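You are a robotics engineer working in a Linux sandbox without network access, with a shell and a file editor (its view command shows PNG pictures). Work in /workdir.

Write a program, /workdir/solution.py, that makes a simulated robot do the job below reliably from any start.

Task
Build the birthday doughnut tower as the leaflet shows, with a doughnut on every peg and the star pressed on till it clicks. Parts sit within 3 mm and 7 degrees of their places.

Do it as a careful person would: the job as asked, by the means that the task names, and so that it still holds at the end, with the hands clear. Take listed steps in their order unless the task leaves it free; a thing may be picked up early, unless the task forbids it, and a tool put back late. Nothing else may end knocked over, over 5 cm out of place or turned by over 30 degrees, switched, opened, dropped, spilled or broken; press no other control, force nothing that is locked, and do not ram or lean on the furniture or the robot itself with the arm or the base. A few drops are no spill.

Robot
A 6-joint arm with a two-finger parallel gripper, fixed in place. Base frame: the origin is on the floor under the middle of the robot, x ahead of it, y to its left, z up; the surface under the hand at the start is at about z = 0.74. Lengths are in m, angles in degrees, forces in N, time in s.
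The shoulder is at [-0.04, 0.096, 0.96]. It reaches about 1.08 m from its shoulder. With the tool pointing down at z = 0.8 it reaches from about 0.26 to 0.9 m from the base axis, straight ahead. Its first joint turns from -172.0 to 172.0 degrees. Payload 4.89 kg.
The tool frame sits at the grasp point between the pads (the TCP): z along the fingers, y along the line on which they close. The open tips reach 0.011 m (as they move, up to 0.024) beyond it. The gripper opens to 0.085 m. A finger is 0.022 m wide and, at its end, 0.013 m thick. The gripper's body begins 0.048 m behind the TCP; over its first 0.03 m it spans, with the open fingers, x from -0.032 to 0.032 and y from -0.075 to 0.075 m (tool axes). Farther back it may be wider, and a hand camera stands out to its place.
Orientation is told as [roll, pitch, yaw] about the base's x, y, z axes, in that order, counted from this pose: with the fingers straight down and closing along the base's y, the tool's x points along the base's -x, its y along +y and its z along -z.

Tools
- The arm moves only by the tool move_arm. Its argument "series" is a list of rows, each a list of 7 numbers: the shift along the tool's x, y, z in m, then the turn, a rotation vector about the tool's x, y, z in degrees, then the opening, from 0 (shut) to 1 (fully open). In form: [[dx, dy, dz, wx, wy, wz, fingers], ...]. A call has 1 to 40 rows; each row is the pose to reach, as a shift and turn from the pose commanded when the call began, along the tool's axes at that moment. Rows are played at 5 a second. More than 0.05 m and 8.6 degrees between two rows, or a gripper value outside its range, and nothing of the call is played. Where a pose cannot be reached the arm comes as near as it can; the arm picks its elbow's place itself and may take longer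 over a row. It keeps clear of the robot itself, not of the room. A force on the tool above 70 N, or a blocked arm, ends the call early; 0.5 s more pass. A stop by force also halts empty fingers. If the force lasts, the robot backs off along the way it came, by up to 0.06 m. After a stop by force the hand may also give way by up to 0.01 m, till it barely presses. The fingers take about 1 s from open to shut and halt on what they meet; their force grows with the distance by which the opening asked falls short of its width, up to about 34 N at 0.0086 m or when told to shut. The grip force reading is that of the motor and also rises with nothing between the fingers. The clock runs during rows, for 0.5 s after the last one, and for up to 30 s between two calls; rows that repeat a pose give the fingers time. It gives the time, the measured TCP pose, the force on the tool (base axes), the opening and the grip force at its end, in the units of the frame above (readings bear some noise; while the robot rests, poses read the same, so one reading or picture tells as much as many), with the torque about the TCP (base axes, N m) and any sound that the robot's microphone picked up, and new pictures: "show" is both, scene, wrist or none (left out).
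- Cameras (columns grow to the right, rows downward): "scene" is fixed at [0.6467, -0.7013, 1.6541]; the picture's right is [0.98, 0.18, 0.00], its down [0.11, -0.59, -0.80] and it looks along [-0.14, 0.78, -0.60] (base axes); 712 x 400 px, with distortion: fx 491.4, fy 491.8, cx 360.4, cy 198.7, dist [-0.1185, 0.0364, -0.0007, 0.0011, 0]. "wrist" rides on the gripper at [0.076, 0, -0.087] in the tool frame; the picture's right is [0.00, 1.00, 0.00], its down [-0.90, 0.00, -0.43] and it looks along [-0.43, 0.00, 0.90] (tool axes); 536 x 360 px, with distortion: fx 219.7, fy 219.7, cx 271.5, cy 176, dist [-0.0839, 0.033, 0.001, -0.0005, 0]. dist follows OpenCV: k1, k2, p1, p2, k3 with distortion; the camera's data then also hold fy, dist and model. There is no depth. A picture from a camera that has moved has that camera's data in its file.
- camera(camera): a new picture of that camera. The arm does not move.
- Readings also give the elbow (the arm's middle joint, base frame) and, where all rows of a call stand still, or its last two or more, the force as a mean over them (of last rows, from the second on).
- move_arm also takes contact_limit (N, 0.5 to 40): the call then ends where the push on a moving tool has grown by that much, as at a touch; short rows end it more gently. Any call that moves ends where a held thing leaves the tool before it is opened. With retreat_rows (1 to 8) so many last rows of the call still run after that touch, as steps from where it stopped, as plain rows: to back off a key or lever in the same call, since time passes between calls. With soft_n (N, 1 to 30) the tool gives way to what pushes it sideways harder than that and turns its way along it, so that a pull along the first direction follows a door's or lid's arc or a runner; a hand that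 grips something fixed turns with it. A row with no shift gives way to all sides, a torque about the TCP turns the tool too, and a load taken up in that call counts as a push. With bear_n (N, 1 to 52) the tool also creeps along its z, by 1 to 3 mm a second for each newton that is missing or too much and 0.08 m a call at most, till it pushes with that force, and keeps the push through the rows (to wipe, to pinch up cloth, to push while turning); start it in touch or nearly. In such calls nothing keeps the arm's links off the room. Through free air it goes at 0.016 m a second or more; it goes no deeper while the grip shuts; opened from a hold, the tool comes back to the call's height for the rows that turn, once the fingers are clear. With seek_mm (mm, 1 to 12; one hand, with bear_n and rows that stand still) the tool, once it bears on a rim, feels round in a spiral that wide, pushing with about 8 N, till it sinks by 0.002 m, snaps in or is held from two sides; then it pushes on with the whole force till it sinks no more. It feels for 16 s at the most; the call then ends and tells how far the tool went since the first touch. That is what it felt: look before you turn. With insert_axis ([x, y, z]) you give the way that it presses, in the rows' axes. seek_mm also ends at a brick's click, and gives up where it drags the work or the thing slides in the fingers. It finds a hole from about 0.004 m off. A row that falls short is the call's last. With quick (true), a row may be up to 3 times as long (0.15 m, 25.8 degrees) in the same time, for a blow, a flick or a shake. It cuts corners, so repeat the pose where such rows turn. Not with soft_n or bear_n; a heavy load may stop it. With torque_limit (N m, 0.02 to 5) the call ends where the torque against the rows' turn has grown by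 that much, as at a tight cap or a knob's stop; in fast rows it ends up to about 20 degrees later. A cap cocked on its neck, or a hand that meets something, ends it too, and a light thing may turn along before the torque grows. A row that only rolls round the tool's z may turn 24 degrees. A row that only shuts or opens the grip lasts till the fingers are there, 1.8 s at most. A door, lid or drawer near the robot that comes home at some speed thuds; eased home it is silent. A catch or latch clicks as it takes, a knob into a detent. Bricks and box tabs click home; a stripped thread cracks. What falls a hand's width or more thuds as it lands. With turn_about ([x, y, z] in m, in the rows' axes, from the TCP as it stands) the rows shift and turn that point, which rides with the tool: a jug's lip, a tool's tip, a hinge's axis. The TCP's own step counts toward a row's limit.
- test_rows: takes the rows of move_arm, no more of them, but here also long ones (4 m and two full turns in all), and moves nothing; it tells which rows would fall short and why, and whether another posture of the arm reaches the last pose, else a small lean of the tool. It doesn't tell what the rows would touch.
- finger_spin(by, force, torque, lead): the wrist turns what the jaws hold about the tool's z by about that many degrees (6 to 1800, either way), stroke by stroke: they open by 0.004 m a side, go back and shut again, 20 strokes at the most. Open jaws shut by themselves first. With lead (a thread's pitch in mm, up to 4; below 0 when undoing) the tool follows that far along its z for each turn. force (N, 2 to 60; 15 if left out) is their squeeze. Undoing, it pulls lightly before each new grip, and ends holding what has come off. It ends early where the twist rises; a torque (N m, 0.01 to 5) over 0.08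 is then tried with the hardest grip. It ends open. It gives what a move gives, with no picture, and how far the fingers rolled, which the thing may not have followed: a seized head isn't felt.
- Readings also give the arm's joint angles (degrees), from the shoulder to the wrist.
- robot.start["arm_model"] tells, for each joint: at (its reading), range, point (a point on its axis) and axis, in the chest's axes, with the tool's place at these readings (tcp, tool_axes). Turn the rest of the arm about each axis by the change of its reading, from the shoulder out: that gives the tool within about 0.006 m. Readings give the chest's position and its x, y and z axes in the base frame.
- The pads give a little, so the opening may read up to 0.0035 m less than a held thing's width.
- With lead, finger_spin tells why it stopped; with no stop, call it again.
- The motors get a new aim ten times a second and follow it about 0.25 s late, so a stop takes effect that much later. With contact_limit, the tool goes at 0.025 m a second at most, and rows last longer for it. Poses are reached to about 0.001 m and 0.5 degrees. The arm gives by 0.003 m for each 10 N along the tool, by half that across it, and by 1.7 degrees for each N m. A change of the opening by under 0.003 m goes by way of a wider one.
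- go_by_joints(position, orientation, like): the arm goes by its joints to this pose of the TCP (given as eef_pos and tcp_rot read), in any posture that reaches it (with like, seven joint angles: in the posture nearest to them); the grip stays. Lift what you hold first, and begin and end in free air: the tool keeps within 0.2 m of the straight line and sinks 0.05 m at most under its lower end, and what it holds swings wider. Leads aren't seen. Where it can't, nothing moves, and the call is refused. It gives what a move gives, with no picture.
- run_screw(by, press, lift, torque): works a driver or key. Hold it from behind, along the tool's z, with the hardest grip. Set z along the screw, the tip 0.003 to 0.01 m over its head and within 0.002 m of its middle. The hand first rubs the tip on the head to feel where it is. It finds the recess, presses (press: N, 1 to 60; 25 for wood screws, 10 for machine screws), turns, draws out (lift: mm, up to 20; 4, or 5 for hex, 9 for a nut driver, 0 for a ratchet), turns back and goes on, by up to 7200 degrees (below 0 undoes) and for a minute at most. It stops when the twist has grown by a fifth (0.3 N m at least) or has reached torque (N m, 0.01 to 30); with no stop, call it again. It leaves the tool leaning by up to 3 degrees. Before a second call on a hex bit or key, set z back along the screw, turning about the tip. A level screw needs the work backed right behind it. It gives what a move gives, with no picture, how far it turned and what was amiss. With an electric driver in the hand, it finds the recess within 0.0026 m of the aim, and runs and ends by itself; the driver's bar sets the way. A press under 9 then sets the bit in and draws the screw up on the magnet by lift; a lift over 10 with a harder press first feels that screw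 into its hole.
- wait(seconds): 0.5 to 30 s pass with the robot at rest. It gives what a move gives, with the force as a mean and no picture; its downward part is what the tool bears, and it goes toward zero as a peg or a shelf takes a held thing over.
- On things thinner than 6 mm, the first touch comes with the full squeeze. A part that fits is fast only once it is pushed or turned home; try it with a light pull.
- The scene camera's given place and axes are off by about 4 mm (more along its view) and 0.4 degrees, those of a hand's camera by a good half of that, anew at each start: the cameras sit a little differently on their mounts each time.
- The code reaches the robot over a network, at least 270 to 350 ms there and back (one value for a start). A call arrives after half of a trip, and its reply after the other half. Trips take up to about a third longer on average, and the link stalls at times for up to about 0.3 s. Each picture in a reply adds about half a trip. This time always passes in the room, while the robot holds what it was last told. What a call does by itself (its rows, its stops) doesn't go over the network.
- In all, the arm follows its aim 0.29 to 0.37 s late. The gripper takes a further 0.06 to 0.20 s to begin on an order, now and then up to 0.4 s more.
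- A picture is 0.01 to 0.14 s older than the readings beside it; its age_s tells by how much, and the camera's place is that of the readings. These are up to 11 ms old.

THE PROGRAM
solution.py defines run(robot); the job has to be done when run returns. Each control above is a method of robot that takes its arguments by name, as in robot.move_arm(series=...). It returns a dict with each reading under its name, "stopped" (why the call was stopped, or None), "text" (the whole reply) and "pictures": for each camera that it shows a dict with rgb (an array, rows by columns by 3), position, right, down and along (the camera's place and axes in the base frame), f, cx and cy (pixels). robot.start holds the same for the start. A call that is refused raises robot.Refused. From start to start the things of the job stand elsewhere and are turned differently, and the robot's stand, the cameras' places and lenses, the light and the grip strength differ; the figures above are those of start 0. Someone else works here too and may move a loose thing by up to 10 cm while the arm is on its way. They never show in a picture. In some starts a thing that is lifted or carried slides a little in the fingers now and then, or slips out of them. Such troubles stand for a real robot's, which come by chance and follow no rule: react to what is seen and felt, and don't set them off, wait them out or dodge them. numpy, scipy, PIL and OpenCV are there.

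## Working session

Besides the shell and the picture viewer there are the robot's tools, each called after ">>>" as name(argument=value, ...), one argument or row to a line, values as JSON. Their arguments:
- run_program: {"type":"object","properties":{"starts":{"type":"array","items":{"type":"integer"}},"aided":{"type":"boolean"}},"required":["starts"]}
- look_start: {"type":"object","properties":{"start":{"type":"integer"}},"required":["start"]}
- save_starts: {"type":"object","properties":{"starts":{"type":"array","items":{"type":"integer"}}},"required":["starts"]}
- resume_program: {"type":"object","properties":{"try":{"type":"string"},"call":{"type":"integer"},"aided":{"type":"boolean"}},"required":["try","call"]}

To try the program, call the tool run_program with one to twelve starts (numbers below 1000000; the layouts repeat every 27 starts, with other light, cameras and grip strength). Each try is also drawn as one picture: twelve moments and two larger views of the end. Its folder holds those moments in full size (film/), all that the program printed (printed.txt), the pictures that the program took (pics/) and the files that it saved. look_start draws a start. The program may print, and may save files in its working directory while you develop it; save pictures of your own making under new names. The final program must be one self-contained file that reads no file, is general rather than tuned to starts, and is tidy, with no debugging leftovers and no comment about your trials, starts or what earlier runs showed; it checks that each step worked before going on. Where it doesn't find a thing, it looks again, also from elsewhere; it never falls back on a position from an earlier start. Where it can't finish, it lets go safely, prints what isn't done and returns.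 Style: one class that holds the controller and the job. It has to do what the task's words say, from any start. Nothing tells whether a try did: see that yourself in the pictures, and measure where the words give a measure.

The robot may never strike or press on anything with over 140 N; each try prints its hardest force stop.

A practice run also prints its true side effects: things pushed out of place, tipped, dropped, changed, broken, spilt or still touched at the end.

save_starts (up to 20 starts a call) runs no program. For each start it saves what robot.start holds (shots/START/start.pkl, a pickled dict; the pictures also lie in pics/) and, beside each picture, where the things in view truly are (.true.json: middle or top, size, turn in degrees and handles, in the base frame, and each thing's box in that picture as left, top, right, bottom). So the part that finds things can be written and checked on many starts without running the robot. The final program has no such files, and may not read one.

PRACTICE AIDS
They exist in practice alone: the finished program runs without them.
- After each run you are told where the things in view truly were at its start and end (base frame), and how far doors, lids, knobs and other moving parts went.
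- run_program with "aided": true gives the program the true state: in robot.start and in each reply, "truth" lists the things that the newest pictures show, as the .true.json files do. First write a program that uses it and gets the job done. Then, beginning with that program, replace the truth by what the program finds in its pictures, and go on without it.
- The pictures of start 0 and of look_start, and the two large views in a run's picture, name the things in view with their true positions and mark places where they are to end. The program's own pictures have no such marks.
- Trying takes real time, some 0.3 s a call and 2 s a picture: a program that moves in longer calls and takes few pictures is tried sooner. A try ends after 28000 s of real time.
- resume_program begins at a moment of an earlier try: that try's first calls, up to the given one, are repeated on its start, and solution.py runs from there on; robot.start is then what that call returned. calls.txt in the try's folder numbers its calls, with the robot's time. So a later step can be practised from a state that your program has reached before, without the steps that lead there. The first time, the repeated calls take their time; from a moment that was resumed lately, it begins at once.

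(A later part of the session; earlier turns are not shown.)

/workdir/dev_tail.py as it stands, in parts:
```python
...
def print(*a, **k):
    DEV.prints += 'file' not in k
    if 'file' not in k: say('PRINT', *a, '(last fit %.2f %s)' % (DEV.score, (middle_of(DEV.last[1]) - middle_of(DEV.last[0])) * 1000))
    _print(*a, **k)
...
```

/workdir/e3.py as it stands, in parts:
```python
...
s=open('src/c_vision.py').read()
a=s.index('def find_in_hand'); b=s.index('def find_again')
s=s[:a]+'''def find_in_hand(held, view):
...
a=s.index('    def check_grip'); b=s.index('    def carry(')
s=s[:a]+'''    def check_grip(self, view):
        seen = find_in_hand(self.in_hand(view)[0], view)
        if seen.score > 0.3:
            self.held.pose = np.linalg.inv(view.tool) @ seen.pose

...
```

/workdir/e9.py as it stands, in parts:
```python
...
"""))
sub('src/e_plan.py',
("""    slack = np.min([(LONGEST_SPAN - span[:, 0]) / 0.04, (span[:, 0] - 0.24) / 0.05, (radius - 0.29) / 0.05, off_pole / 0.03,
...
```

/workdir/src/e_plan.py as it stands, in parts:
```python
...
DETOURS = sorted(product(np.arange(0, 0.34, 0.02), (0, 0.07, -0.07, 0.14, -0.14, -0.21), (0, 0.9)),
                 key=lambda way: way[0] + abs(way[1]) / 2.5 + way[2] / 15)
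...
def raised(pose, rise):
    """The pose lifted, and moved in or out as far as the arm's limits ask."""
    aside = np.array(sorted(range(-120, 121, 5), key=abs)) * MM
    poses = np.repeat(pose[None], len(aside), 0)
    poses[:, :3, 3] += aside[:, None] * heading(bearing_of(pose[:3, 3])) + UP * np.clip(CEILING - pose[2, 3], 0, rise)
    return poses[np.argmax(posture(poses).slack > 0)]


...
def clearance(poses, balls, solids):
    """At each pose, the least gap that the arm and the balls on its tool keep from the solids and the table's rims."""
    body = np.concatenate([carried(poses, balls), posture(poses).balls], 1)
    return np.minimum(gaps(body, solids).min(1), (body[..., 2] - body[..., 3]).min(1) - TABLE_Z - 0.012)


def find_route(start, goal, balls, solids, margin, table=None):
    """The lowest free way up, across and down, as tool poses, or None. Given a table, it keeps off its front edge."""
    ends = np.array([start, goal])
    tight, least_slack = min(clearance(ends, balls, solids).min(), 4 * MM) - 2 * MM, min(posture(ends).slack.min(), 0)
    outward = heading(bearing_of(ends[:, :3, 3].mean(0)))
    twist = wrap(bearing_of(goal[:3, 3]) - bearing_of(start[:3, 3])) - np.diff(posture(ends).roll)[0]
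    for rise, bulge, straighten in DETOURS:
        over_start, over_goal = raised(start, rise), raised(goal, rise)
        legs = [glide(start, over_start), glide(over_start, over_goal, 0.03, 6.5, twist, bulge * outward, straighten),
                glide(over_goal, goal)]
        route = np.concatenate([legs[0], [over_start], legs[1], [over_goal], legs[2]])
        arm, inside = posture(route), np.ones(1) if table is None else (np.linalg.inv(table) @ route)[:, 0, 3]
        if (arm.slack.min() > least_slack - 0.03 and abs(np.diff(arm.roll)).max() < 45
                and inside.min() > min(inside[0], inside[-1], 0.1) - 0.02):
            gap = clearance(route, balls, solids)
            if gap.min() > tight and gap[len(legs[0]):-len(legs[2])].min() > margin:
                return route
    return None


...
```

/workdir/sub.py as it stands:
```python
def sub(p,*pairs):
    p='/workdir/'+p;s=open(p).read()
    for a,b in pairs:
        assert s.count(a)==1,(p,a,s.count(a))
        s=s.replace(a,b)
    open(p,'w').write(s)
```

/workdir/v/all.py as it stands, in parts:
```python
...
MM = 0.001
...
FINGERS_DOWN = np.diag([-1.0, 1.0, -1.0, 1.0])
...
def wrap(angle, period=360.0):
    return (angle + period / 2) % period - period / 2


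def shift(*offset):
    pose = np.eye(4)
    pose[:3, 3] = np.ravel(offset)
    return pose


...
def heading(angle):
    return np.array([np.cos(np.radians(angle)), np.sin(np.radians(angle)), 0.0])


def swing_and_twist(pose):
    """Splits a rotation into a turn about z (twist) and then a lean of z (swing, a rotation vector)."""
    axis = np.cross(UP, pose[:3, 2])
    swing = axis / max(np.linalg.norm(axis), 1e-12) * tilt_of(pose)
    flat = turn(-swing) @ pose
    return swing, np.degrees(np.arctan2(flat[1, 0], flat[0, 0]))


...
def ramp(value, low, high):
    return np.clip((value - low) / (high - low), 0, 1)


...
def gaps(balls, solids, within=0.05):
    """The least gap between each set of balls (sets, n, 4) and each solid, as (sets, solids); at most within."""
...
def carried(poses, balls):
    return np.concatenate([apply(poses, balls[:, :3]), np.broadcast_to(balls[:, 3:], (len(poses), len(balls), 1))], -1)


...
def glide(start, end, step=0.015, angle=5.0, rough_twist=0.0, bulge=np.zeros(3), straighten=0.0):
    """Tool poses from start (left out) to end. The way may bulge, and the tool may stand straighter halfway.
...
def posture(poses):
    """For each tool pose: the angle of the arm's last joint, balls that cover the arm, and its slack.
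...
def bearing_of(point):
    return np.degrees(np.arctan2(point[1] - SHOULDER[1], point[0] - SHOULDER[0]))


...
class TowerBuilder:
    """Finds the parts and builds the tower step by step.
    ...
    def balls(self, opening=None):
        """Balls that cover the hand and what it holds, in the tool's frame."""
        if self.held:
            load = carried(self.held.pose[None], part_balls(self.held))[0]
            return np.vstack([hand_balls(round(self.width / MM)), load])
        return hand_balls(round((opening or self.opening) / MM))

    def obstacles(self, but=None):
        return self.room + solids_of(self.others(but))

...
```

```bash
cd /workdir && sed -n 272,358p src/f_job.py
```

```text
    def locate_tower(self, views=None):
        views, tower = views or self.look_at(middle_of(self.things[0]), 3, 0.27), self.tower()
        for view in views:
            mask_out(view, [piece.points for piece in solids_of(self.in_hand(view))])
        seen = fit(tower, views, (5, 5, 0, 0, 0, 3), self.loose())
        if seen.score < 0.5:
            seen = max(seen, find_again(tower, views), key=lambda one: one.score)
        if seen.score < 0.35:
            raise RuntimeError('the tower was not found')
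        change = seen.pose @ np.linalg.inv(tower.pose)
        if distance_between(seen.pose, tower.pose) > 1.2 * MM or abs(yaw_of(change)) > 0.8:
            for thing in self.built():
                thing.pose = change @ thing.pose

    def place_pose(self, kind, place):
        parent, places = STEPS[kind]
        return upright(next(thing for thing in self.things if thing.kind == parent).pose) @ shift(places[place] * MM)

    def goals(self, kind):
        """The poses that are still to be filled in the tier that is being built, and the numbers of their places."""
        places = sorted(set(self.tier) - {thing.place for thing in self.things if thing.kind == kind})
        return [self.place_pose(kind, place) for place in places], places

    def misfit(self, thing, place):
        """The part's offset from a place, its tilt, and its twist unless it is round."""
        error, symmetry = np.linalg.inv(self.place_pose(thing.kind, place)) @ thing.pose, SYMMETRY[thing.kind]
        return error[:3, 3], tilt_of(error), wrap(yaw_of(error), symmetry) if symmetry >= 90 else 0

    def sits_at(self, thing, place, tolerance):
        """Whether the part is in a place. A tolerance under FIT is only asked of doughnuts, which can be centred."""
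        offset, tilt, twist = self.misfit(thing, place)
        if thing.kind == 'star':
            # The click fixes it on its round post, and lifting it would take the top plate along.
            return self.clicked and np.linalg.norm(offset) < 6 * MM
        tolerance = tolerance if thing.kind in DOUGHNUTS else max(tolerance, FIT)
        return (np.hypot(*offset[:2]) < tolerance and abs(offset[2]) < tolerance + 1.5 * MM
                and tilt < 6 and abs(twist) < 5.5)

    def confirm(self, thing, views, tolerance):
        """Measures a placed part; if it doesn't sit in its place, it counts as loose again.

        A plate carries the places of later parts, so it keeps its twist and half of its offset as measured.
        """
        seen = settle(thing, views, self.others(thing), 3)
        if seen.score < PASS_SCORE or not self.sits_at(seen, thing.place, tolerance):
            thing.place, thing.sure = None, False
        elif thing.kind.endswith('plate'):
            offset, _, twist = self.misfit(seen, thing.place)
            thing.pose = self.place_pose(thing.kind, thing.place) @ shift(*offset[:2] / 2, 0) @ turn(0, 0, twist)
        return thing.place is not None

    def check_tier(self, kind, tolerance):
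        """Looks at a finished tier from three sides before the next one covers it."""
        tier = [thing for thing in self.things if thing.kind == kind and thing.place in self.tier]
        views = self.look_at(np.mean([middle_of(thing) for thing in tier], 0), 3, 0.24 if kind == 'chocolate' else 0.19)
        if not all(map(self.check_tower, views[:2])):
            self.locate_tower()
        return all([self.confirm(thing, best_views(views, middle_of(thing)), tolerance) for thing in tier])

    # ------------------------------------------------------------ planning

    def best_hold(self, thing, poses, grasp, manners, solids, limit=np.inf, sweep=0):
        """The best way to hold the part at one of the poses, or None. The tool may have to turn by sweep there."""
        best = None
        for index, pose in enumerate(poses):
            tools = pose @ spins(thing.kind) @ grasp.pose
            costs, choices = rate_holds(tools, moved(thing, pose), grasp.width, manners, solids, self.ground, limit)
            costs = np.max([np.roll(costs, -k) for k in range(sweep // SYMMETRY[thing.kind] + 1)], 0)
            for tried in self.tried if manners is PICKING else ():
                apart = np.linalg.norm(apply(tools, TELLTALES) - apply(tried, TELLTALES), axis=2).max(1)
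                costs += ramp(-apart, -0.05, 0)
            if costs.min() < limit:
                spin, limit = costs.argmin(), costs.min()
                extra, slant, _ = manners[choices[spin]]
                best = Record(cost=limit, tool=tools[spin], opening=grasp.width + extra, slant=slant, index=index,
                              spin=spins(thing.kind)[spin])
        return best

    def plan(self, thing, goals, sweep=0):
        """The best grasp that serves both to pick the part and to put it at one of the goals, or None."""
        best, limit, solids = None, np.inf, self.obstacles(but=thing)
        for grasp in grasps(thing.kind):
            pick = self.best_hold(thing, [thing.pose], grasp, PICKING, solids, limit - grasp.cost)
            put = pick and self.best_hold(thing, goals, grasp, RELEASING, solids, limit - grasp.cost - pick.cost, sweep)
            if put:
                best, limit = Record(grasp=grasp, pick=pick, put=put), grasp.cost + pick.cost + put.cost - 0.05
```

```bash
cd /workdir && cat t38.py t37.py lib.py sub.py && cat src/a_geometry.py
```

```text
from lib import *
import re
rng=np.random.default_rng(int(sys.argv[1])); bad=[]; T0=time.time()
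def play(self,poses,opening=None,**k):
    self.opening=opening or self.opening; self.command=self.tool=poses[-1]; return {'stopped':None}
TowerBuilder.play=play; TowerBuilder.look=lambda s:None
stats={}
def attempt(label,f,info):
    stats.setdefault(label,[0,0])[1]+=1
    try: f(); return True
    except RuntimeError as e:
        stats[label][0]+=1; print(label,e,info,flush=True); return False
runs=sorted(glob.glob('runs/01[57]_start*')); cases=[]
for d in runs:
    for l in open(d+'/dev.txt'):
        m=re.match(r' *(\d+) +\d+ +\d+ plan ([a-z ]+) \[(.*?)\]',l)
        if m and not d.endswith('start25'): cases.append((d[5:],int(m[1]),m[2],np.array(m[3].split(),float)/1000))
R={}
for i in rng.permutation(len(cases)):
    if time.time()-T0>float(sys.argv[2]): break
    name,n,kind,at=cases[i]; r=R[name]=R.get(name) or Run(name)
    n=max(k for k in r.snaps if k<=n); b=r.builder(n); c=[t for t in b.loose(kind) if np.linalg.norm(middle_of(t)-at)<.02]
    if not c or tilt_of(c[0].pose)>30 or b.held: continue
    t=c[0]; b.tier=[0] if kind=='white' and not any(x.kind==kind and x.place==0 for x in b.things) else list(range(len(STEPS[kind][1])))
    if gap_between(t,b.room)>.049 and rng.random()<.6: continue
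    G=b.goals(kind)[0]
    if not G: continue
    best=None
    for _ in range(12):
        pose=shift(heading(rng.uniform(0,360))*rng.uniform(.04,.1))@upright(t.pose)@turn(0,0,rng.uniform(-30,30))
        c=corners_of(moved(t,pose)); pose=shift(0,0,min(b.ground(c).max(),.749)-c[:,2].min())@pose
        if gap_between(moved(t,pose),b.obstacles(but=t))>.01 and apply(np.linalg.inv(b.table),c)[:,0].min()>0:
            g=gap_between(moved(t,pose),b.room)+rng.uniform(0,.03)
            if best is None or g<best[0]: best=(g,pose)
    if not best: continue
    t.pose=best[1]
    info='%s %d %s %s reach %.2f gap leaflet %.0f wall %.0f things %.0f'%(name,n,kind,(middle_of(t)*1000).round(),np.hypot(*(middle_of(t)-SHOULDER)[:2]),*(1000*gap_between(t,x) for x in (b.room[:1],b.room[-3:],solids_of(b.others(t)))))
    if not attempt('look',lambda:b.look_at(middle_of(t)),info): continue
    p=b.plan(t,G,SWEEP.get(kind,0)); stats.setdefault('plan',[0,0])[1]+=1
    if not p:
        G=b.resting_places(t,0); p=b.plan(t,G); stats['plan'][0]+=not p; print('plan','aside' if p else 'NONE',info,flush=True)
        if not p: continue
    so=backed_off(p.pick.tool,STAND_OFF,p.pick.slant)
    if not attempt('standoff',lambda:b.travel(so,p.pick.opening),info): continue
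    attempt('back',lambda:b.look_at(middle_of(t)),info)
    b.things=b.others(t); b.held=moved(t,np.linalg.inv(p.grasp.pose)); b.width=b.held.width=p.grasp.width
    b.command=b.tool=so if p.pick.slant else shift(0,0,.025)@p.pick.tool
    attempt('carry',lambda:b.travel(shift(0,0,(ENTRY[kind]+LONG_SLIDE.get(kind,0)+10)*MM)@p.put.tool),info)
print(stats)
from lib import *
r=Run('017_start36')
for n in range(140,156):
    o=r.log[n]; print(n,o['eef_pos'],o['tcp_rot'],o['width'],o['joint angles'],len(o['args']['series']))
b=r.builder(142); b.command=toolpose(r.log[147]); b.opening=r.log[147]['width']
t=min(b.loose('chocolate'),key=lambda t:np.linalg.norm(middle_of(t)-[.18,.785,.75]))
V=find_vantages(middle_of(t),.2,3,b.balls(FULL_OPENING),b.obstacles())
P=np.array([b.command,*V,toolpose(r.log[148])]); a=posture(P); print(P[:,:3,3],a.roll,a.slack,clearance(P,b.balls(FULL_OPENING),b.obstacles()))
for p in P: print(swing_and_twist(p@FINGERS_DOWN))
for v in V: print([find_route(s,v,b.balls(FULL_OPENING),b.obstacles(),.007) is not None for s in P])
print(np.array([gaps(np.concatenate([carried(P,b.balls(FULL_OPENING)),a.balls],1),b.room)*1000]).round())
views=[r.view(n) for n in sorted(r.snaps)[:12]]
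cv2.imwrite('v/a.png',cv2.resize(chartpic(b,views),None,fx=2,fy=2))
import glob,pickle,time,sys,json,os
exec(compile(''.join(open(f).read() for f in sorted(glob.glob('/workdir/src/[a-f]_*.py'))),'/workdir/v/all.py','exec'))
open('/workdir/v/all.py','w').write(''.join(open(f).read() for f in sorted(glob.glob('/workdir/src/[a-f]_*.py'))))
from geo import truth
np.set_printoptions(precision=2,suppress=True,linewidth=160)
def toolpose(o):
    H=shift(o['eef_pos']); H[:3,:3]=Rotation.from_euler('xyz',o['tcp_rot'],degrees=True).as_matrix(); return H@FINGERS_DOWN
def mk(o,gain=np.ones(3,np.float32),mount=np.eye(4)):
    c=o['pictures']['wrist']
    if 'eef_pos' in o: T=toolpose(o)
    else:
        P=shift(c['position']);P[:3,:3]=np.array([c['right'],c['down'],c['along']]).T
        T=P@np.linalg.inv(shift(CAMERA_AT)@turn(0,-25.5,0)@turn(0,0,90))
    return make_view(c,gain,mount,T,o.get('width',.085))
def draw(v,things,size=None,at=None,z=3,others=()):
    im=cv2.resize((v.rgb*(.75+.25*v.clear[...,None])).clip(0,255).astype(np.uint8)[...,::-1],None,fx=z,fy=z,interpolation=cv2.INTER_CUBIC)
    for t in things:
        for p,(P,N) in outline(v,t,silhouettes(v,others)).items():
            for q in project(v,P): cv2.circle(im,tuple(((q+.5)*z-.5).round().astype(int)),1,(0,255,0),-1)
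    if size:
        c=(project(v,middle_of(things[0]) if at is None else at)+.5)*z
        im=cv2.getRectSubPix(im,(size,size),tuple(map(float,c)))
    return im
def sheet(T,n,name='v/a.png'):
    T=list(T)+[T[0]*0]*(-len(T)%n);cv2.imwrite('/workdir/'+name,np.vstack([np.hstack(T[i:i+n]) for i in range(0,len(T),n)]))
def log6(s): return pickle.load(open(f'/workdir/runs/006_start{s}/log.pkl','rb'))['log']
NAME={'round tower base':'base','star topper':'star'}
def kind_of(t): return NAME.get(t['name'],t['name'].replace(' doughnut',''))
def cmp(f,T):
    c=[t for t in T if kind_of(t)==f.kind]
    if not c: return None
    h=np.vstack([p.points for p in SOLIDS[f.kind]])[:,2].max()
    ctr=f.pose[:3,3]+f.pose[:3,2]*h/2
    t=min(c,key=lambda t:np.linalg.norm(ctr-t['centre']))
    return (ctr-t['centre'])*1000,tilt_of(f.pose),t['tilt'],wrap(yaw_of(f.pose)-t['yaw'],90)
def chartpic(b,views):
    ch=b.chart;im=blend(ch,.748,views,lambda v:v.rgb,8).clip(0,255).astype(np.uint8)[...,::-1].copy()
    im[b.relief>.01]=(0,200,200)
    px=lambda P:((P[:,:2]-ch.origin)/ch.cell).round().astype(np.int32)
    for s in b.room[:-1]: cv2.polylines(im,[cv2.convexHull(px(s.points))],True,(255,0,0),1)
    for t in b.things:
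        cv2.polylines(im,[cv2.convexHull(px(corners_of(t)))],True,(0,255,0) if t.score>.55 else (0,0,255),1)
    cv2.polylines(im,[px(apply(b.table,np.array([[0,-1.,0],[0,1,0]])))],False,(0,0,255),1)
    M=cv2.getRotationMatrix2D((360,360),-45,1);return cv2.warpAffine(im,M,(720,720))[220:620][::-1]
class Run:
    def __init__(s,name):
        s.dir=f'/workdir/runs/{name}'; d=pickle.load(open(s.dir+'/dev.pkl','rb')); s.log,s.snaps,s.state=d['log'],d['snaps'],d['state']
        s.pic=dict(zip([n for n,o in s.log.items() if 'wrist' in o['pictures']][::-1],sorted(glob.glob(s.dir+'/pics/*_wrist.png'),key=lambda f:-int(os.path.basename(f).split('_')[0]))))
    def view(s,n):
        o=s.log[n]; c=dict(o['pictures']['wrist']); c['rgb']=cv2.imread(s.pic[n])[...,::-1].copy()
        v=make_view(c,s.state['gain'],s.state['mount'],toolpose(o),o['width']); v.n=n; return v
    def truth(s,n):
        t=s.log[n].get('truth',[]); return t['things'] if isinstance(t,dict) else t
    def builder(s,n):
        b=TowerBuilder.__new__(TowerBuilder); vars(b).update(s.state); vars(b).update(s.snaps[n]); b.tried=[]
        b.things=[moved(t,t.pose) for t in b.things]; b.held=b.held and moved(b.held,b.held.pose)
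        for t in b.things+([b.held] if b.held else []): t.solids=SOLIDS[t.kind]
        return b
def sub(p,*pairs):
    p='/workdir/'+p;s=open(p).read()
    for a,b in pairs:
        assert s.count(a)==1,(p,a,s.count(a))
        s=s.replace(a,b)
    open(p,'w').write(s)
"""Builds the birthday doughnut tower with one arm and the camera on its wrist.

Things are unions of convex solids. Their poses come from fitting the solids' outlines to the
pictures, and the same solids serve to plan grasps and paths. Poses are 4 x 4 matrices in the
base frame; a part's own frame has its origin under its foot and its z up along its axis.
"""
from contextlib import suppress
from functools import lru_cache
from itertools import chain, combinations, groupby, product, repeat
from types import SimpleNamespace as Record

import cv2
import numpy as np
from scipy import ndimage
from scipy.spatial import ConvexHull
from scipy.spatial.transform import Rotation

MM = 0.001
TABLE_Z = 0.74
FULL_OPENING = 0.085
UP = np.array([0.0, 0.0, 1.0])
FINGERS_DOWN = np.diag([-1.0, 1.0, -1.0, 1.0])


# ---------------------------------------------------------------- geometry

def wrap(angle, period=360.0):
    return (angle + period / 2) % period - period / 2


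def shift(*offset):
    pose = np.eye(4)
    pose[:3, 3] = np.ravel(offset)
    return pose


def turn(*rotvec):
    """The pose of a rotation vector in degrees."""
    pose = np.eye(4)
    pose[:3, :3] = cv2.Rodrigues(np.radians(np.ravel(rotvec).astype(float)))[0]
    return pose


def rotvec_of(pose):
    return Rotation.from_matrix(pose[:3, :3]).as_rotvec(degrees=True)


def apply(pose, points):
    """Moves points (n, 3) by one pose, or by each of a stack of poses."""
    return points @ np.swapaxes(pose[..., :3, :3], -1, -2) + pose[..., None, :3, 3]


def distance_between(pose, other):
    return np.linalg.norm((pose - other)[:3, 3])


def heading(angle):
    return np.array([np.cos(np.radians(angle)), np.sin(np.radians(angle)), 0.0])


def swing_and_twist(pose):
    """Splits a rotation into a turn about z (twist) and then a lean of z (swing, a rotation vector)."""
    axis = np.cross(UP, pose[:3, 2])
    swing = axis / max(np.linalg.norm(axis), 1e-12) * tilt_of(pose)
    flat = turn(-swing) @ pose
    return swing, np.degrees(np.arctan2(flat[1, 0], flat[0, 0]))


def tilt_of(pose):
    return np.degrees(np.arccos(np.clip(pose[2, 2], -1, 1)))


def yaw_of(pose):
    return swing_and_twist(pose)[1]


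def upright(pose):
    return shift(pose[:3, 3]) @ turn(0, 0, yaw_of(pose))


def aim(yaw, tilt=0.0):
    """A tool that points down, its tips swung by tilt towards yaw; the camera rides behind."""
    return turn(0, 0, yaw) @ turn(0, -tilt, 0) @ FINGERS_DOWN


def ramp(value, low, high):
    return np.clip((value - low) / (high - low), 0, 1)


# ---------------------------------------------------------------- solids and parts

def posed(piece, pose):
    points, normals = apply(pose, piece.points), piece.planes[:, :3] @ pose[:3, :3].T
    return Record(points=points, paint=piece.paint, low=points.min(0), high=points.max(0),
                  planes=np.column_stack([normals, piece.planes[:, 3] - normals @ pose[:3, 3]]))


def solid(points, paint=None, hull=None):
    """A convex solid: its corners for drawing, and the planes of a plain hull for distances."""
    points = np.asarray(points, float)
    planes = ConvexHull(points if hull is None else hull).equations
    return posed(Record(points=points, paint=paint, planes=np.unique(planes.round(6), axis=0)), np.eye(4))


def lathe(paint, sides, profile, at=(0, 0, 0)):
    """A round or square solid from (radius or half width, height) pairs in mm."""
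    def rings(count, pairs):
        scale = 2 ** 0.5 if count == 4 else 1
        return np.array([heading(45 + 360 * k / count) * radius * scale + UP * z + at
                         for radius, z in pairs for k in range(count)]) * MM

    widest = max(radius for radius, _ in profile)
    hull = rings(min(sides, 24), [(widest, profile[0][1]), (widest, profile[-1][1])])
    return solid(rings(sides, profile), paint, hull)


def block(xs, ys, zs):
    return np.array(list(product(xs, ys, zs)), float)


def pillar(body, spigot):
    return [lathe('gold', 4, [(11.4, 0), (11.4, body)]),
            lathe('gold', 4, [(5.8, body), (5.8, spigot - 4), (3.4, spigot)])]


def pegs(places, deck):
    return [lathe('gold', 12, [(4, deck), (4, deck + 15.5), (2, deck + 20)], at) for at in places]


def star_ray(angle):
    corners = [heading(90 + angle + side) * radius for side, radius in ((0, 25.5), (-36, 10.7), (36, 10.7), (0, 0))]
    return solid([[x * MM, y * MM, (46 + z) * MM] for x, z, _ in corners for y in (-2.8, 2.8)], 'red')


BASE_PEGS = [90 * heading(22.5 + 45 * k) for k in range(8)]
MIDDLE_PEGS = [53 * heading(45 + 90 * k) for k in range(4)]
DOUGHNUTS = ('chocolate', 'pink', 'white')
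DOUGH = lathe('dough', 36, [(17.5, 0), (24.3, 2.5), (27.3, 7), (27.5, 12), (27.2, 15)])
SOLIDS = {
    'base': [lathe('plate', 96, [(123.2, 0), (123.2, 16)]), lathe('gold', 4, [(5.8, 16), (5.8, 26), (3.2, 30)]),
             *pegs(BASE_PEGS, 16)],
    'long pillar': pillar(52, 87),
    'middle plate': [lathe('plate', 64, [(82.6, 0), (82.6, 6)]), lathe('plate', 24, [(15, 6), (15, 22)]),
                     *pegs(MIDDLE_PEGS, 6)],
    'short pillar': pillar(30, 43),
    'top plate': [lathe('plate', 24, [(15, 0), (15, 14)]), lathe('plate', 48, [(33.7, 14), (33.7, 18)]),
                  lathe('gold', 16, [(5, 18), (5, 68)]), lathe('gold', 12, [(3, 68), (3, 77), (2.2, 79)])],
    'star': [lathe('red', 20, [(8.8, 0), (8.8, 18), (2.8, 23)]), lathe('red', 12, [(2.8, 23), (2.8, 40)]),
             *[star_ray(72 * k) for k in range(5)]],
    **{kind: [DOUGH, lathe(kind, 36, [(27.2, 15), (26.9, 17), (25, 20), (18.8, 22.3)])] for kind in DOUGHNUTS},
}
# The height (mm) of each part's middle, as its colour shows it.
MIDDLE = {'base': 16, 'long pillar': 33, 'middle plate': 6, 'short pillar': 17, 'top plate': 44, 'star': 36,
          **dict.fromkeys(DOUGHNUTS, 11.5)}
# The turn about its axis (degrees) after which a part fits the same way again; round parts have small steps.
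SYMMETRY = {'base': 90, 'long pillar': 90, 'middle plate': 90, 'short pillar': 90, 'top plate': 15, 'star': 180,
            **dict.fromkeys(DOUGHNUTS, 10)}


def make_thing(kind, pose):
    return Record(kind=kind, pose=pose, solids=SOLIDS[kind], score=0.0, sure=False, place=None)


def moved(thing, pose):
    return Record(**{**vars(thing), 'pose': pose})


def middle_of(thing):
    return thing.pose[:3, 3] + thing.pose[:3, 2] * MIDDLE[thing.kind] * MM


def corners_of(thing):
    return apply(thing.pose, np.vstack([piece.points for piece in thing.solids]))


def solids_of(things):
    return [posed(piece, thing.pose) for thing in things for piece in thing.solids]


def gaps(balls, solids, within=0.05):
    """The least gap between each set of balls (sets, n, 4) and each solid, as (sets, solids); at most within."""
    least, flat = np.full((len(balls), len(solids) + 1), within), balls.reshape(-1, 4)
    low, high = (np.ascontiguousarray(flat[:, :3].T + side * (flat[:, 3] + within)) for side in (-1, 1))
    lowest, highest = low.min(1), high.max(1)
    for column, piece in enumerate(solids):
        if (lowest < piece.high).all() and (piece.low < highest).all():
            near = np.flatnonzero(low[2] < piece.high[2])
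            for axis in range(3):
                near = near[(low[axis, near] < piece.high[axis]) & (piece.low[axis] < high[axis, near])]
            depth = (piece.planes[:, :3] @ flat[near, :3].T + piece.planes[:, 3:]).max(0)
            np.minimum.at(least[:, column], near // balls.shape[1], depth - flat[near, 3])
    return least


def gap_at(point, solids):
    return gaps(np.r_[point, 0][None, None], solids).min()
```

```bash
cd /workdir && cat src/b_hand.py && cat dev_tail.py && sed -n 1,248p src/d_scene.py | grep -n "def \|^[A-Z_]* =" 
```

```text
# ---------------------------------------------------------------- the hand (tool frame)

CAMERA_AT = np.array([76, 0, -87]) * MM
CAMERA_LEAN = 25.5
STAND_OFF = 0.085


def tip_depth(opening):
    """How far the finger tips reach beyond the TCP; the fingers swing on 57.5 mm links."""
    return -0.033 + np.sqrt(0.0575 ** 2 - (opening / 2 - 0.0057) ** 2)


@lru_cache(maxsize=None)
def finger_corners(opening_mm):
    """The corners of both fingers, their links and the palm, as convex solids."""
    half, tip = opening_mm / 2, tip_depth(opening_mm * MM) / MM
    finger = np.vstack([block((-11, 11), (half, half + 13), (tip,)), block((-11, 11), (half, half + 18), (tip - 40,))])
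    links = np.vstack([block((-14, 14), (half - 1, half + 34), (tip - 39,)), block((-20, 20), (7, 75), (-85,)),
                       block((-20, 20), (half - 1, half + 34), (tip - 56,))])
    palm = block((-32, 32), (0, 40), (-61, -85))
    return [corners * [MM, side * MM, MM] for corners in (finger, links, palm) for side in (-1, 1)]


@lru_cache(maxsize=None)
def hand_balls(opening_mm):
    """Balls (x, y, z, radius) that cover the hand, its camera and the last joint."""
    half, tip = opening_mm / 2, tip_depth(opening_mm * MM) / MM
    balls = [(x, side * (half + y), tip - z, 0) for side in (-1, 1) for z in (0, 6, 12, 20, 28, 36)
             for x in (-11, -5.5, 0, 5.5, 11) for y in (0, 6.5, 13 + z / 8) if z == 0 or abs(x) == 11 or y > 10]
    for side, share in product((-1, 1), (0, 0.33, 0.67, 1)):
        z = (tip - 48) * (1 - share) - 88 * share
        inner, outer = (half + 7) * (1 - share) + 14 * share, (half + 24) * (1 - share) + 62 * share
        balls += [(x, side * y, z, 10) for x in (-10, 0, 10) for y in (inner, (inner + outer) / 2, outer)]
    balls += [(x, y, -73, 12) for x in (-20, 0, 20) for y in (-24, -8, 8, 24)]
    balls += [(0, 0, z, 43) for z in range(-108, -290, -30)]
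    balls += [(76, -12, -89, 27), (76, 12, -89, 27), (55, 0, -115, 27), (-42, 0, -120, 22)]
    return np.array(balls) * MM


def part_balls(thing):
    """Points that cover a carried part, in its own frame."""
    points = np.vstack([piece.points * [share, share, 1] for piece in thing.solids for share in (1, 0.7, 0.35)])
    points = points[np.unique(np.rint(points / 0.012), axis=0, return_index=True)[1]]
    return np.c_[points, np.full(len(points), 2 * MM)]


def carried(poses, balls):
    return np.concatenate([apply(poses, balls[:, :3]), np.broadcast_to(balls[:, 3:], (len(poses), len(balls), 1))], -1)


def gap_between(thing, solids):
    return gaps(carried(thing.pose[None], part_balls(thing)), solids).min()


def glide(start, end, step=0.015, angle=5.0, rough_twist=0.0, bulge=np.zeros(3), straighten=0.0):
    """Tool poses from start (left out) to end. The way may bulge, and the tool may stand straighter halfway.

    Of the two ways round, the tool turns the one nearer to rough_twist.
    """
    (swing0, twist0), (swing1, twist1) = (swing_and_twist(pose @ FINGERS_DOWN) for pose in (start, end))
    lean0, lean1 = turn(0, 0, -twist0)[:3, :3] @ swing0, turn(0, 0, -twist1)[:3, :3] @ swing1
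    twist, way = rough_twist + wrap(twist1 - twist0 - rough_twist), end[:3, 3] - start[:3, 3]
    turning = abs(twist) + np.linalg.norm(lean1 - lean0) + np.pi * straighten * max(map(np.linalg.norm, (lean0, lean1)))
    count = int(max((np.linalg.norm(way) + np.pi * np.linalg.norm(bulge)) / step, turning / angle)) + 1
    poses = []
    for share in np.arange(1, count + 1) / count:
        hump = np.sin(np.pi * share)
        poses.append(shift(start[:3, 3] + way * share + bulge * hump) @ turn(0, 0, twist0 + twist * share)
                     @ turn((lean0 + (lean1 - lean0) * share) * (1 - straighten * hump)) @ FINGERS_DOWN)
    return np.array(poses)


# ---------------------------------------------------------------- grasps
# Where the pads may hold each part: (width, height on its axis, turn of the jaws about it, bite of the tips, cost).

HOLDS = {
    'long pillar': [(24, 38, 0, 14, 0), (24, 38, 0, 7, 0.4), (24, 38, 0, 1, 0.9), (12, 70, 0, 12, 0.6),
                    (24, 18, 0, 7, 0.8)],
    'short pillar': [(24, 19, 0, 10, 0), (24, 20, 0, 6, 0.4), (24, 18, 0, 1, 0.9), (12, 37, 0, 5, 1.2)],
    'middle plate': [(30, 15.5, spin, bite, cost) for spin in (0, 30, 60) for bite, cost in ((6, 0), (4, 0.6))],
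    'top plate': [(10, 48, 0, 14, 0), (10, 40, 0, 7, 0.5), (10, 56, 0, 7, 0.7)],
    'star': [(6, 46, 0, 12, 0), (6, 46, 0, 6, 0.5),
             *[(17.6, height, spin, bite, cost) for spin in (90, 75, 105)
               for height, bite, cost in ((11, 4.5, 1), (10, 2.5, 1.3), (8, 0.5, 1.7))]],
    **dict.fromkeys(DOUGHNUTS, [(55, 11.5, 0, 7, 0), (55, 11.5, 0, 4.5, 0.5)]),
}
# Parts that can slide a long way (mm) between the pads and still be held.
LONG_SLIDE = {'top plate': 33, 'star': 27}


@lru_cache(maxsize=None)
def grasps(kind):
    """The tool's poses in the part's frame, cheapest first. The tool leans about the line on which the jaws close."""
    found, corners = [], np.vstack([piece.points for piece in SOLIDS[kind]])
    for width, height, spin, bite, cost in HOLDS[kind]:
        fingers = [solid(points) for points in finger_corners(round(width + 3))]
        for lean, aside in product(np.arange(-180, 180, 7.5), (0, -5, 5)):
            pose = shift(0, 0, height * MM) @ aim(spin, lean) @ shift(aside * MM, 0, bite * MM - tip_depth(width * MM))
            free = gaps(carried(np.linalg.inv(pose)[None], np.pad(corners, ((0, 0), (0, 1)))), fingers).min() > 1 * MM
            if free and abs(lean) <= (180 if kind in DOUGHNUTS else 90) and (lean or not aside):
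                found.append(Record(pose=pose, width=width * MM, cost=cost + abs(lean) / 30 + abs(aside) / 12))
    return sorted(found, key=lambda grasp: grasp.cost)


@lru_cache(maxsize=None)
def spins(kind):
    return np.array([turn(0, 0, angle) for angle in range(0, 360, SYMMETRY[kind])])


# ================================================================ DEV ONLY
import pickle, time, traceback
np.set_printoptions(precision=1, suppress=True, linewidth=200)
DEV = Record(n=0, log={}, snaps={}, out=None, truth=[], t0=time.process_time(), t=0, prints=0)
NAME = {'round tower base': 'base', 'star topper': 'star'}
def say(*a):
    print('%3d %5.0f %4.0f' % (DEV.n, DEV.t, time.process_time() - DEV.t0), *a, file=DEV.out, flush=True)
def err(f, axes=np.eye(3)):
    c = [t for t in DEV.truth if NAME.get(t['name'], t['name'].replace(' doughnut', '')) == f.kind]
    if not c: return ''
    h = np.vstack([p.points for p in SOLIDS[f.kind]])[:, 2].max()
    ctr = f.pose[:3, 3] + f.pose[:3, 2] * h / 2
    t = min(c, key=lambda t: np.linalg.norm(ctr - t['centre']))
    if np.linalg.norm(ctr - t['centre']) > .04 and f.kind in DOUGHNUTS: return ''
    return 'ERR %s tilt %.0f/%s%s' % ((ctr - t['centre']) @ axes * 1000, tilt_of(f.pose), t['tilt'], '' if SYMMETRY[f.kind] < 90 else ' yaw %.1f' % wrap(yaw_of(f.pose) - t['yaw'], 90))
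class Spy:
    def __init__(s, r): s.r = r; s.start = r.start; s.Refused = r.Refused; DEV.log[0] = s.strip(r.start)
    def strip(s, o):
        return {**o, 'pictures': {k: {a: b for a, b in v.items() if a != 'rgb'} for k, v in o.get('pictures', {}).items()}}
    def __getattr__(s, name):
        def call(**k):
            o = getattr(s.r, name)(**k); DEV.n += 1; DEV.log[DEV.n] = {**s.strip(o), 'args': k}; DEV.t = o.get('t', DEV.t)
            if o.get('pictures') and 'truth' in o: DEV.truth = o['truth']['things'] if isinstance(o['truth'], dict) else o['truth']
            if DEV.t > 2300 or DEV.prints > 8: raise KeyError('dev cap')
            if o.get('heard'): say('HEARD', o['heard'])
            if o['stopped'] and 'as was asked' not in o['stopped']: say('STOPPED', o['stopped'], o['wrist_force'])
            return o
        return call
def hook(name, after=None, before=None):
    f = getattr(TowerBuilder, name)
    def g(self, *a, **k):
        b = before(self, *a, **k) if before else None
        r = f(self, *a, **k)
        if after: after(self, r, b, *a, **k)
        return r
    setattr(TowerBuilder, name, g)
def cp(t): return t and moved(t, t.pose)
def snap(s, r, b):
    r.n = DEV.n; DEV.snaps[DEV.n] = dict(things=[cp(t) for t in s.things], held=cp(s.held), command=s.command, width=s.width, opening=s.opening, tool=s.tool)
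hook('look', snap)
def stock(s, r, b, views, centre, reach, *a):
    say('stock', [v.n for v in views], centre[:2] * 1000, 'lacking', {k: s.lacking(k) for k in STEPS if s.lacking(k)})
    for t in s.things:
        if not any(t is o for o in b) and (t.kind not in DOUGHNUTS or t.score < .68 or tilt_of(t.pose) > 1 or reach < .3): say('   ', t.kind, middle_of(t) * 1000, 'tilt %.0f score %.2f' % (tilt_of(t.pose), t.score), err(t))
hook('take_stock', stock, lambda s, *a, **k: list(s.things))
hook('learn_room', lambda s, r, b: say('room', len(s.room), 'mount', s.mount[:3, 3] * 1000, rotvec_of(s.mount), s.things[0].pose[:3, 3] * 1000, '%.1f' % yaw_of(s.things[0].pose), err(s.things[0])))
def planned(s, r, b, thing, goals, *a):
    if not r: return say('plan', thing.kind, middle_of(thing) * 1000, 'NONE')
    say('plan', thing.kind, middle_of(thing) * 1000, 'cost %.1f+%.1f+%.1f' % (r.grasp.cost, r.pick.cost, r.put.cost), 'w %.0f/%.0f/%.0f' % (r.grasp.width * 1e3, r.pick.opening * 1e3, r.put.opening * 1e3), 'tilts %.0f %.0f' % (180 - tilt_of(r.pick.tool), 180 - tilt_of(r.put.tool)), 'tcp', r.grasp.pose[:3, 3] * 1000)
hook('plan', planned)
def gripped(s, r, b, view):
    d = s.held.pose @ np.linalg.inv(b); h = s.in_hand(view)[0]
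    say('  grip w %.1f' % (s.width * 1e3), 'd', (middle_of(s.held) - middle_of(moved(s.held, b))) * 1000, rotvec_of(d), 'score %.2f' % DEV.score, err(h, view.tool[:3, :3]))
hook('check_grip', gripped, lambda s, v: s.held.pose)
_fit = fit
def fit(thing, views, *a, **k):
    r = _fit(thing, views, *a, **k); DEV.score = r.score; DEV.last = (thing, r); return r
hook('check_tower', lambda s, r, b, v: say('  tower', r, 'score %.2f' % DEV.score, (DEV.last[1].pose - DEV.last[0].pose)[:2, 3] * 1000))
hook('locate_tower', lambda s, r, b, *a: say('  LOCATE', 'score %.2f' % DEV.score, (DEV.last[1].pose - DEV.last[0].pose)[:2, 3] * 1000, (s.things[0].pose - b)[:2, 3] * 1000, err(s.things[0])), lambda s, *a: s.things[0].pose)
hook('lower', lambda s, r, b, goal, touch: say('  lower %d N: %.1f' % (touch, r * 1000), (s.tool @ s.held.pose - goal)[:2, 3] * 1000, DEV.log[DEV.n]['wrist_force']))
def sat(s, r, b, thing, place, tol):
    e = np.linalg.inv(s.place_pose(thing.kind, place)) @ thing.pose
    if np.linalg.norm(e[:3, 3]) < .02: say('  sits', r, thing.kind, place, e[:3, 3] * 1000, 'tilt %.0f yaw %.1f score %.2f' % (tilt_of(e), wrap(yaw_of(e), 90), thing.score), err(thing))
hook('sits_at', sat)
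hook('confirm', lambda s, r, b, thing, views, tol: r or say('  NOT CONFIRMED', thing.kind, 'score %.2f' % DEV.score))
def slid(s, goal, step=.01, touch=None):
    if touch == 4: say('  standoff score %.2f' % DEV.score, (middle_of(DEV.last[1]) - middle_of(DEV.last[0])) * 1000, err(DEV.last[1]))
hook('slide', None, slid)
_print = print
def print(*a, **k):
    DEV.prints += 'file' not in k
    if 'file' not in k: say('PRINT', *a, '(last fit %.2f %s)' % (DEV.score, (middle_of(DEV.last[1]) - middle_of(DEV.last[0])) * 1000))
    _print(*a, **k)
def run(robot):
    DEV.out = open('dev.txt', 'w'); b = TowerBuilder(Spy(robot))
    try: b.build()
    except Exception: say(traceback.format_exc()); _print(traceback.format_exc()[-600:])
    say('END')
    pickle.dump(dict(log=DEV.log, snaps=DEV.snaps, state={k: v for k, v in vars(b).items() if k != 'robot'}), open('dev.pkl', 'wb'))
hook('centre_on', lambda s, r, b, goal: say('  centred after %d' % (DEV.n - b), (s.tool @ s.held.pose - goal)[:3, 3] * 1000), lambda s, g: DEV.n)
3:def calibrate(base, views):
20:def make_chart(centre, reach, cell):
24:def read_chart(chart, image, points):
29:def blend(chart, z, views, image_of, steepness):
47:def ring_scores(chart, image, inner, outer):
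49:    def at(radius, angle):
56:RINGS = {'base': ([(116, 130)], 16, 0), 'middle plate': ([(76, 89)], 6, 0), 'top plate': ([(27, 39)], 18, 26),
58:MARKS = {'base': ['base'], 'middle plate': ['middle plate'], 'top plate': ['top plate', 'gold'], 'star': ['red'],
60:LOOKALIKES = {'middle plate': ['plate'], 'top plate': ['gold', 'plate', 'white', 'dough'], 'star': ['red', 'pink'],
66:def seeds(mark, views, chart, highest):
86:def best_views(views, point, most=4):
88:    def size(view):
97:def find_base(views, chart):
103:def best_turn(base, views):
105:    def best(thing, angles, leeway):
114:def square_up(base, table):
120:def straight_edges(chart, image):
136:def raised_points(views):
158:def find_leaflet(views):
185:def leaflet_sides(views, middle, across, slope):
197:def find_table(edges, robot_at):
205:def find_wall(chart, brightness, table, leftmost):
214:def walls(table, left):
221:def regions(chart, mask, least_area):
229:def find_clutter(chart, picture):
237:def find_relief(chart, picture, edges):
239:    def cells(points):
```

```bash
cd /workdir && sed -n 197,220p src/d_scene.py && python - <<'E'
from sub import sub
sub('src/e_plan.py',
('''def find_route(start, goal, balls, solids, margin, table=None):''',
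'''def way_out(pose, balls, solids, margin):
    """The step aside that the tool needs on its way up from a pose, if a wall stands closer than the margin."""
    steps = np.array([np.zeros(3), *[heading(angle) * (margin + 5 * MM) for angle in range(0, 360, 45)]])
    poses = np.array([raised(shift(step) @ pose, 0.15) for step in steps])
    return steps[np.minimum(clearance(poses, balls, solids), margin + 1 * MM).argmax()]


def find_route(start, goal, balls, solids, margin, table=None):'''),
('''    for rise, bulge, straighten in DETOURS:
        over_start, over_goal = raised(start, rise), raised(goal, rise)
''','''    steps = [way_out(end, balls, solids, margin) for end in ends]
    for rise, bulge, straighten in DETOURS:
        over_start, over_goal = (raised(shift(step * ramp(rise, 0, 0.08)) @ end, rise) for end, step in zip(ends, steps))
'''))
sub('t38.py',('''stats[label][0]+=1; print(label,e,info,flush=True); return False''','''stats[label][0]+=1; print(label,e,info,flush=True); pickle.dump((vars(b),getattr(b,'last_goal',None)),open('v/fail_%s_%d.pkl'%(sys.argv[1],sum(s[0] for s in stats.values())),'wb')); return False'''),
('''stats={}''','''_travel=TowerBuilder.travel
def travel(self,goal,opening=None):
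    self.last_goal=(goal,opening); return _travel(self,goal,opening)
TowerBuilder.travel=travel
stats={}'''))
E
export OMP_NUM_THREADS=1; (python t38.py 1 420 > v/mc1.txt 2>&1 & python t38.py 2 420 > v/mc2.txt 2>&1; wait); cat v/mc1.txt v/mc2.txt
```

```text
def find_table(edges, robot_at):
    """The table's frame, from its front edge against the dark floor: x runs inwards and y to the left."""
    one, two, _ = max(edges, key=lambda edge: np.linalg.norm(edge[1] - edge[0]) * edge[2])
    inward = (two - one)[::-1] * [1, -1]
    inward *= np.sign(inward @ (one - robot_at[:2]))
    return shift(*one, TABLE_Z) @ turn(0, 0, np.degrees(np.arctan2(inward[1], inward[0])))


def find_wall(chart, brightness, table, leftmost):
    """How far left (table frame) the hand may go: up to the dark seam at the wall's foot, or just past the things."""
    across = leftmost + np.arange(0.015, 0.33, 0.002)
    lines = apply(table, block(np.linspace(0.04, 0.5, 40), across, (0,))).reshape(40, -1, 3)
    seen = read_chart(chart, brightness, lines)
    seam = np.median(np.minimum(seen[:, :-24], seen[:, 24:]) - seen[:, 12:-12], 0)
    return across[12 + seam.argmax()] if seam.max() > 4 else leftmost + 0.06


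def walls(table, left):
    """The wall on the left, the one behind the table, and the room under the ceiling that a shelf may take."""
    return [solid(apply(table, block(*spans))) for spans in (((-0.3, 1), (left - 0.01, left + 0.3), (0, 1)),
                                                             ((0.68, 1), (-2, 2), (0, 1)),
                                                             ((0.48, 1), (-2, 2), (0.61, 1)))]


{'look': [0, 191], 'plan': [0, 191], 'standoff': [0, 191], 'back': [0, 191], 'carry': [0, 191]}
standoff no free path was found 015_start55 326 pink [573. 800. 760.] reach 0.95 gap leaflet 50 wall 50 things 50
standoff no free path was found 017_start30 200 chocolate [522. 825. 760.] reach 0.95 gap leaflet 50 wall 50 things 50
{'look': [0, 203], 'plan': [0, 203], 'standoff': [2, 203], 'back': [0, 201], 'carry': [0, 201]}
```

```bash
cd /workdir && ls v/fail* && cat > t39.py <<'E'
from lib import *
for f in sys.argv[1:]:
    st,(goal,op)=pickle.load(open(f,'rb')); b=TowerBuilder.__new__(TowerBuilder); vars(b).update(st)
    P=np.array([b.command,goal]); a=posture(P); B=b.balls(op); O=b.obstacles()
    print(f,P[:,:3,3],'roll',a.roll,'slack',a.slack,'clear',clearance(P,B,O)*1000,[swing_and_twist(p@FINGERS_DOWN) for p in P])
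    start=b.command; ends=P; margin=.007
    tight, least_slack = min(clearance(ends, B, O).min(), 4 * MM) - 2 * MM, min(posture(ends).slack.min(), 0)
    outward = heading(bearing_of(ends[:, :3, 3].mean(0)))
    twist = wrap(bearing_of(goal[:3, 3]) - bearing_of(start[:3, 3])) - np.diff(posture(ends).roll)[0]
    print('twist',twist)
    rows=[]
    for rise,bulge,straighten in DETOURS:
        os_,og=raised(start,rise),raised(goal,rise)
        legs = [glide(start, os_), glide(os_, og, 0.03, 6.5, twist, bulge * outward, straighten), glide(og, goal)]
        route = np.concatenate([legs[0], [os_], legs[1], [og], legs[2]]); arm=posture(route); gap=clearance(route,B,O)
        rows.append((rise,bulge,straighten,arm.slack.min(),arm.slack.argmin()/len(route),abs(np.diff(arm.roll)).max(),gap.min()*1000,gap[len(legs[0]):-len(legs[2])].min()*1000))
    rows=np.array(rows); print(rows[np.argsort(-rows[:,3])[:12]]); print(rows[:8])
E
python t39.py v/fail*
```

```text
v/fail_2_1.pkl
v/fail_2_2.pkl
v/fail_2_1.pkl [[0.52 0.71 0.93]
 [0.57 0.8  0.86]] roll [ -12.66 -131.7 ] slack [1. 1.] clear [34.75  7.82] [(array([12.99, -7.5 ,  0.  ]), np.float64(59.99999999999999)), (array([  0.46, -45.  ,   0.  ]), np.float64(-179.40844493791064))]
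twist 119.75642619605338
[[ 0.02 -0.14  0.    1.    0.    5.9   0.85  0.85]
 [ 0.   -0.14  0.    1.    0.    5.9  -0.11 -0.11]
 [ 0.02 -0.21  0.    1.    0.    5.91 -3.12 -3.12]
 [ 0.   -0.21  0.    1.    0.    5.91  0.67  0.67]
 [ 0.   -0.21  0.9   1.    0.    4.07 -0.67 -0.67]
 [ 0.02 -0.21  0.9   1.    0.    4.07  0.37  0.37]
 [ 0.02 -0.14  0.9   1.    0.    4.07 -0.55 -0.55]
 [ 0.   -0.14  0.9   1.    0.    4.07 -2.08 -2.08]
 [ 0.04 -0.14  0.    0.97  0.89  5.9  -0.26 -0.26]
 [ 0.04 -0.21  0.    0.97  0.89  5.91  2.    2.  ]
 [ 0.04 -0.14  0.9   0.97  0.91  4.07  1.06  1.06]
 [ 0.04 -0.21  0.9   0.97  0.91  4.07 -1.95 -1.95]]
[[  0.     0.     0.    -0.77   0.53   5.88 -13.54 -13.54]
 [  0.02   0.     0.    -0.88   0.53   5.88 -10.79 -10.79]
 [  0.     0.07   0.    -2.47   0.5    5.87 -28.73 -28.73]
 [  0.    -0.07   0.     0.85   0.62   5.89  -0.1   -0.1 ]
 [  0.04   0.     0.    -0.99   0.53   5.88  -7.69  -7.69]
 [  0.02   0.07   0.    -2.57   0.5    5.87 -18.57 -18.57]
 [  0.02  -0.07   0.     0.75   0.62   5.89  -0.57  -0.57]
 [  0.     0.14   0.    -4.19   0.5    5.86 -27.73 -27.73]]
v/fail_2_2.pkl [[0.45 0.69 0.99]
 [0.52 0.82 0.86]] roll [  -9.29 -137.33] slack [1.   0.95] clear [50.    5.13] [(array([12.99, -7.5 ,  0.  ]), np.float64(59.99999999999999)), (array([  5.89, -29.42,   0.  ]), np.float64(-168.68585697528934))]
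twist 128.06264260465522
[[  0.    -0.07   0.     0.95   0.91   5.27 -27.91 -27.91]
 [  0.    -0.14   0.     0.95   0.91   5.24 -27.06 -27.06]
 [  0.    -0.21   0.     0.95   0.91   5.04 -22.14 -22.14]
 [  0.    -0.14   0.9    0.95   0.93   3.72 -30.78 -30.78]
 [  0.    -0.21   0.9    0.95   0.93   3.7  -25.14 -25.14]
 [  0.02  -0.07   0.     0.9    0.88   5.27 -23.62 -23.62]
 [  0.02  -0.21   0.     0.9    0.89   5.04 -22.14 -22.14]
 [  0.02  -0.14   0.     0.9    0.88   5.24 -18.4  -18.4 ]
 [  0.02  -0.14   0.9    0.9    0.91   3.72 -29.43 -29.43]
 [  0.02  -0.21   0.9    0.9    0.91   3.7  -30.22 -30.22]
 [  0.04  -0.14   0.9    0.83   0.9    3.72 -16.07 -16.07]
 [  0.04  -0.21   0.     0.83   0.86   5.04 -14.76 -14.76]]
[[  0.     0.     0.    -0.03   0.59   5.29 -28.21 -28.21]
 [  0.02   0.     0.    -0.15   0.59   5.29 -16.2  -16.2 ]
 [  0.     0.07   0.    -1.65   0.53   5.32 -16.44 -16.44]
 [  0.    -0.07   0.     0.95   0.91   5.27 -27.91 -27.91]
 [  0.04   0.     0.    -0.27   0.58   5.29 -10.43 -10.43]
 [  0.02   0.07   0.    -1.77   0.53   5.32 -11.63 -11.63]
 [  0.02  -0.07   0.     0.9    0.88   5.27 -23.62 -23.62]
 [  0.     0.14   0.    -3.33   0.53   5.34 -59.4  -59.4 ]]
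```

```bash
cd /workdir && cat >> t39.py <<'E'
    for rise in (0,.04,.08,.12,.16,.2,.24,.3):
        og=raised(goal,rise); a=posture(og[None]); body=np.concatenate([carried(og[None],B),a.balls],1)[0]
        g=gaps(body[:,None],O); i,j=np.unravel_index(g.argmin(),g.shape)
        best=rows[np.isclose(rows[:,0],rise)&(rows[:,3]>-.03)]
        print(rise,og[:3,3],'slack %.2f gap %.0f'%(a.slack[0],g.min()*1000),'ball',i-len(B),body[i],'solid',j,len(b.room),O[j].paint if j<len(O) else '',O[min(j,len(O)-1)].low,O[min(j,len(O)-1)].high, best[:,-2:].max(0) if len(best) else None)
E
python t39.py v/fail* | grep -v '^ *\['
```

```text
v/fail_2_1.pkl [[0.52 0.71 0.93]
twist 119.75642619605338
0 [0.57 0.8  0.86] slack 1.00 gap 8 ball -51 [0.55 0.74 0.89 0.01] solid 0 7 None [0.51 0.39 0.74] [0.93 0.79 1.01] [0.67 0.67]
0.04 [0.57 0.8  0.9 ] slack 0.97 gap 5 ball -123 [0.58 0.75 0.9  0.  ] solid 0 7 None [0.51 0.39 0.74] [0.93 0.79 1.01] [2. 2.]
0.08 [0.57 0.8  0.94] slack 0.86 gap -1 ball -141 [0.58 0.75 0.94 0.  ] solid 0 7 None [0.51 0.39 0.74] [0.93 0.79 1.01] [-0.59 -0.59]
0.12 [0.57 0.8  0.98] slack 0.70 gap 11 ball -143 [0.58 0.76 0.98 0.  ] solid 0 7 None [0.51 0.39 0.74] [0.93 0.79 1.01] [-0.59 10.93]
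0.16 [0.57 0.8  1.02] slack 0.49 gap 31 ball -143 [0.58 0.76 1.02 0.  ] solid 0 7 None [0.51 0.39 0.74] [0.93 0.79 1.01] [-0.59 30.93]
0.2 [0.57 0.8  1.06] slack 0.24 gap 49 ball 0 [0.39 0.8  1.23 0.07] solid 6 7 None [-0.14 -1.37  1.35] [3.06 1.82 1.74] [-0.59 39.9 ]
0.24 [0.56 0.8  1.1 ] slack 0.05 gap 21 ball 0 [0.39 0.79 1.27 0.07] solid 6 7 None [-0.14 -1.37  1.35] [3.06 1.82 1.74] [-0.83 20.87]
0.3 [0.55 0.78 1.14] slack 0.05 gap 35 ball 0 [0.38 0.78 1.31 0.07] solid 6 7 None [-0.14 -1.37  1.35] [3.06 1.82 1.74] [-0.36 35.5 ]
v/fail_2_2.pkl [[0.45 0.69 0.99]
twist 128.06264260465522
0 [0.52 0.82 0.86] slack 0.95 gap 5 ball -24 [0.5  0.76 0.94 0.01] solid 0 7 None [0.42 0.35 0.74] [0.83 0.77 1.01] [-22.14 -22.14]
0.04 [0.52 0.82 0.9 ] slack 0.83 gap 1 ball -33 [0.51 0.76 0.97 0.01] solid 0 7 None [0.42 0.35 0.74] [0.83 0.77 1.01] [-10.91 -10.91]
0.08 [0.52 0.82 0.94] slack 0.66 gap -4 ball -42 [0.51 0.76 0.99 0.01] solid 0 7 None [0.42 0.35 0.74] [0.83 0.77 1.01] [-3.61 -3.61]
0.12 [0.52 0.82 0.98] slack 0.44 gap -5 ball -51 [0.52 0.76 1.01 0.01] solid 0 7 None [0.42 0.35 0.74] [0.83 0.77 1.01] [-7.92 -4.52]
0.16 [0.52 0.82 1.02] slack 0.17 gap 6 ball -150 [0.53 0.78 1.   0.  ] solid 0 7 None [0.42 0.35 0.74] [0.83 0.77 1.01] [-7.92  5.13]
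0.2 [0.51 0.82 1.06] slack 0.09 gap -4 ball -5 [0.37 0.79 1.31 0.04] solid 6 7 None [-0.28 -1.38  1.35] [2.91 1.82 1.74] [-12.01 -12.01]
0.24 [0.51 0.8  1.1 ] slack 0.07 gap -31 ball 0 [0.39 0.78 1.31 0.07] solid 6 7 None [-0.28 -1.38  1.35] [2.91 1.82 1.74] [-35.86 -35.86]
0.3 [0.5  0.79 1.14] slack 0.02 gap -48 ball 0 [0.38 0.77 1.35 0.07] solid 6 7 None [-0.28 -1.38  1.35] [2.91 1.82 1.74] [-50.12 -48.1 ]
```

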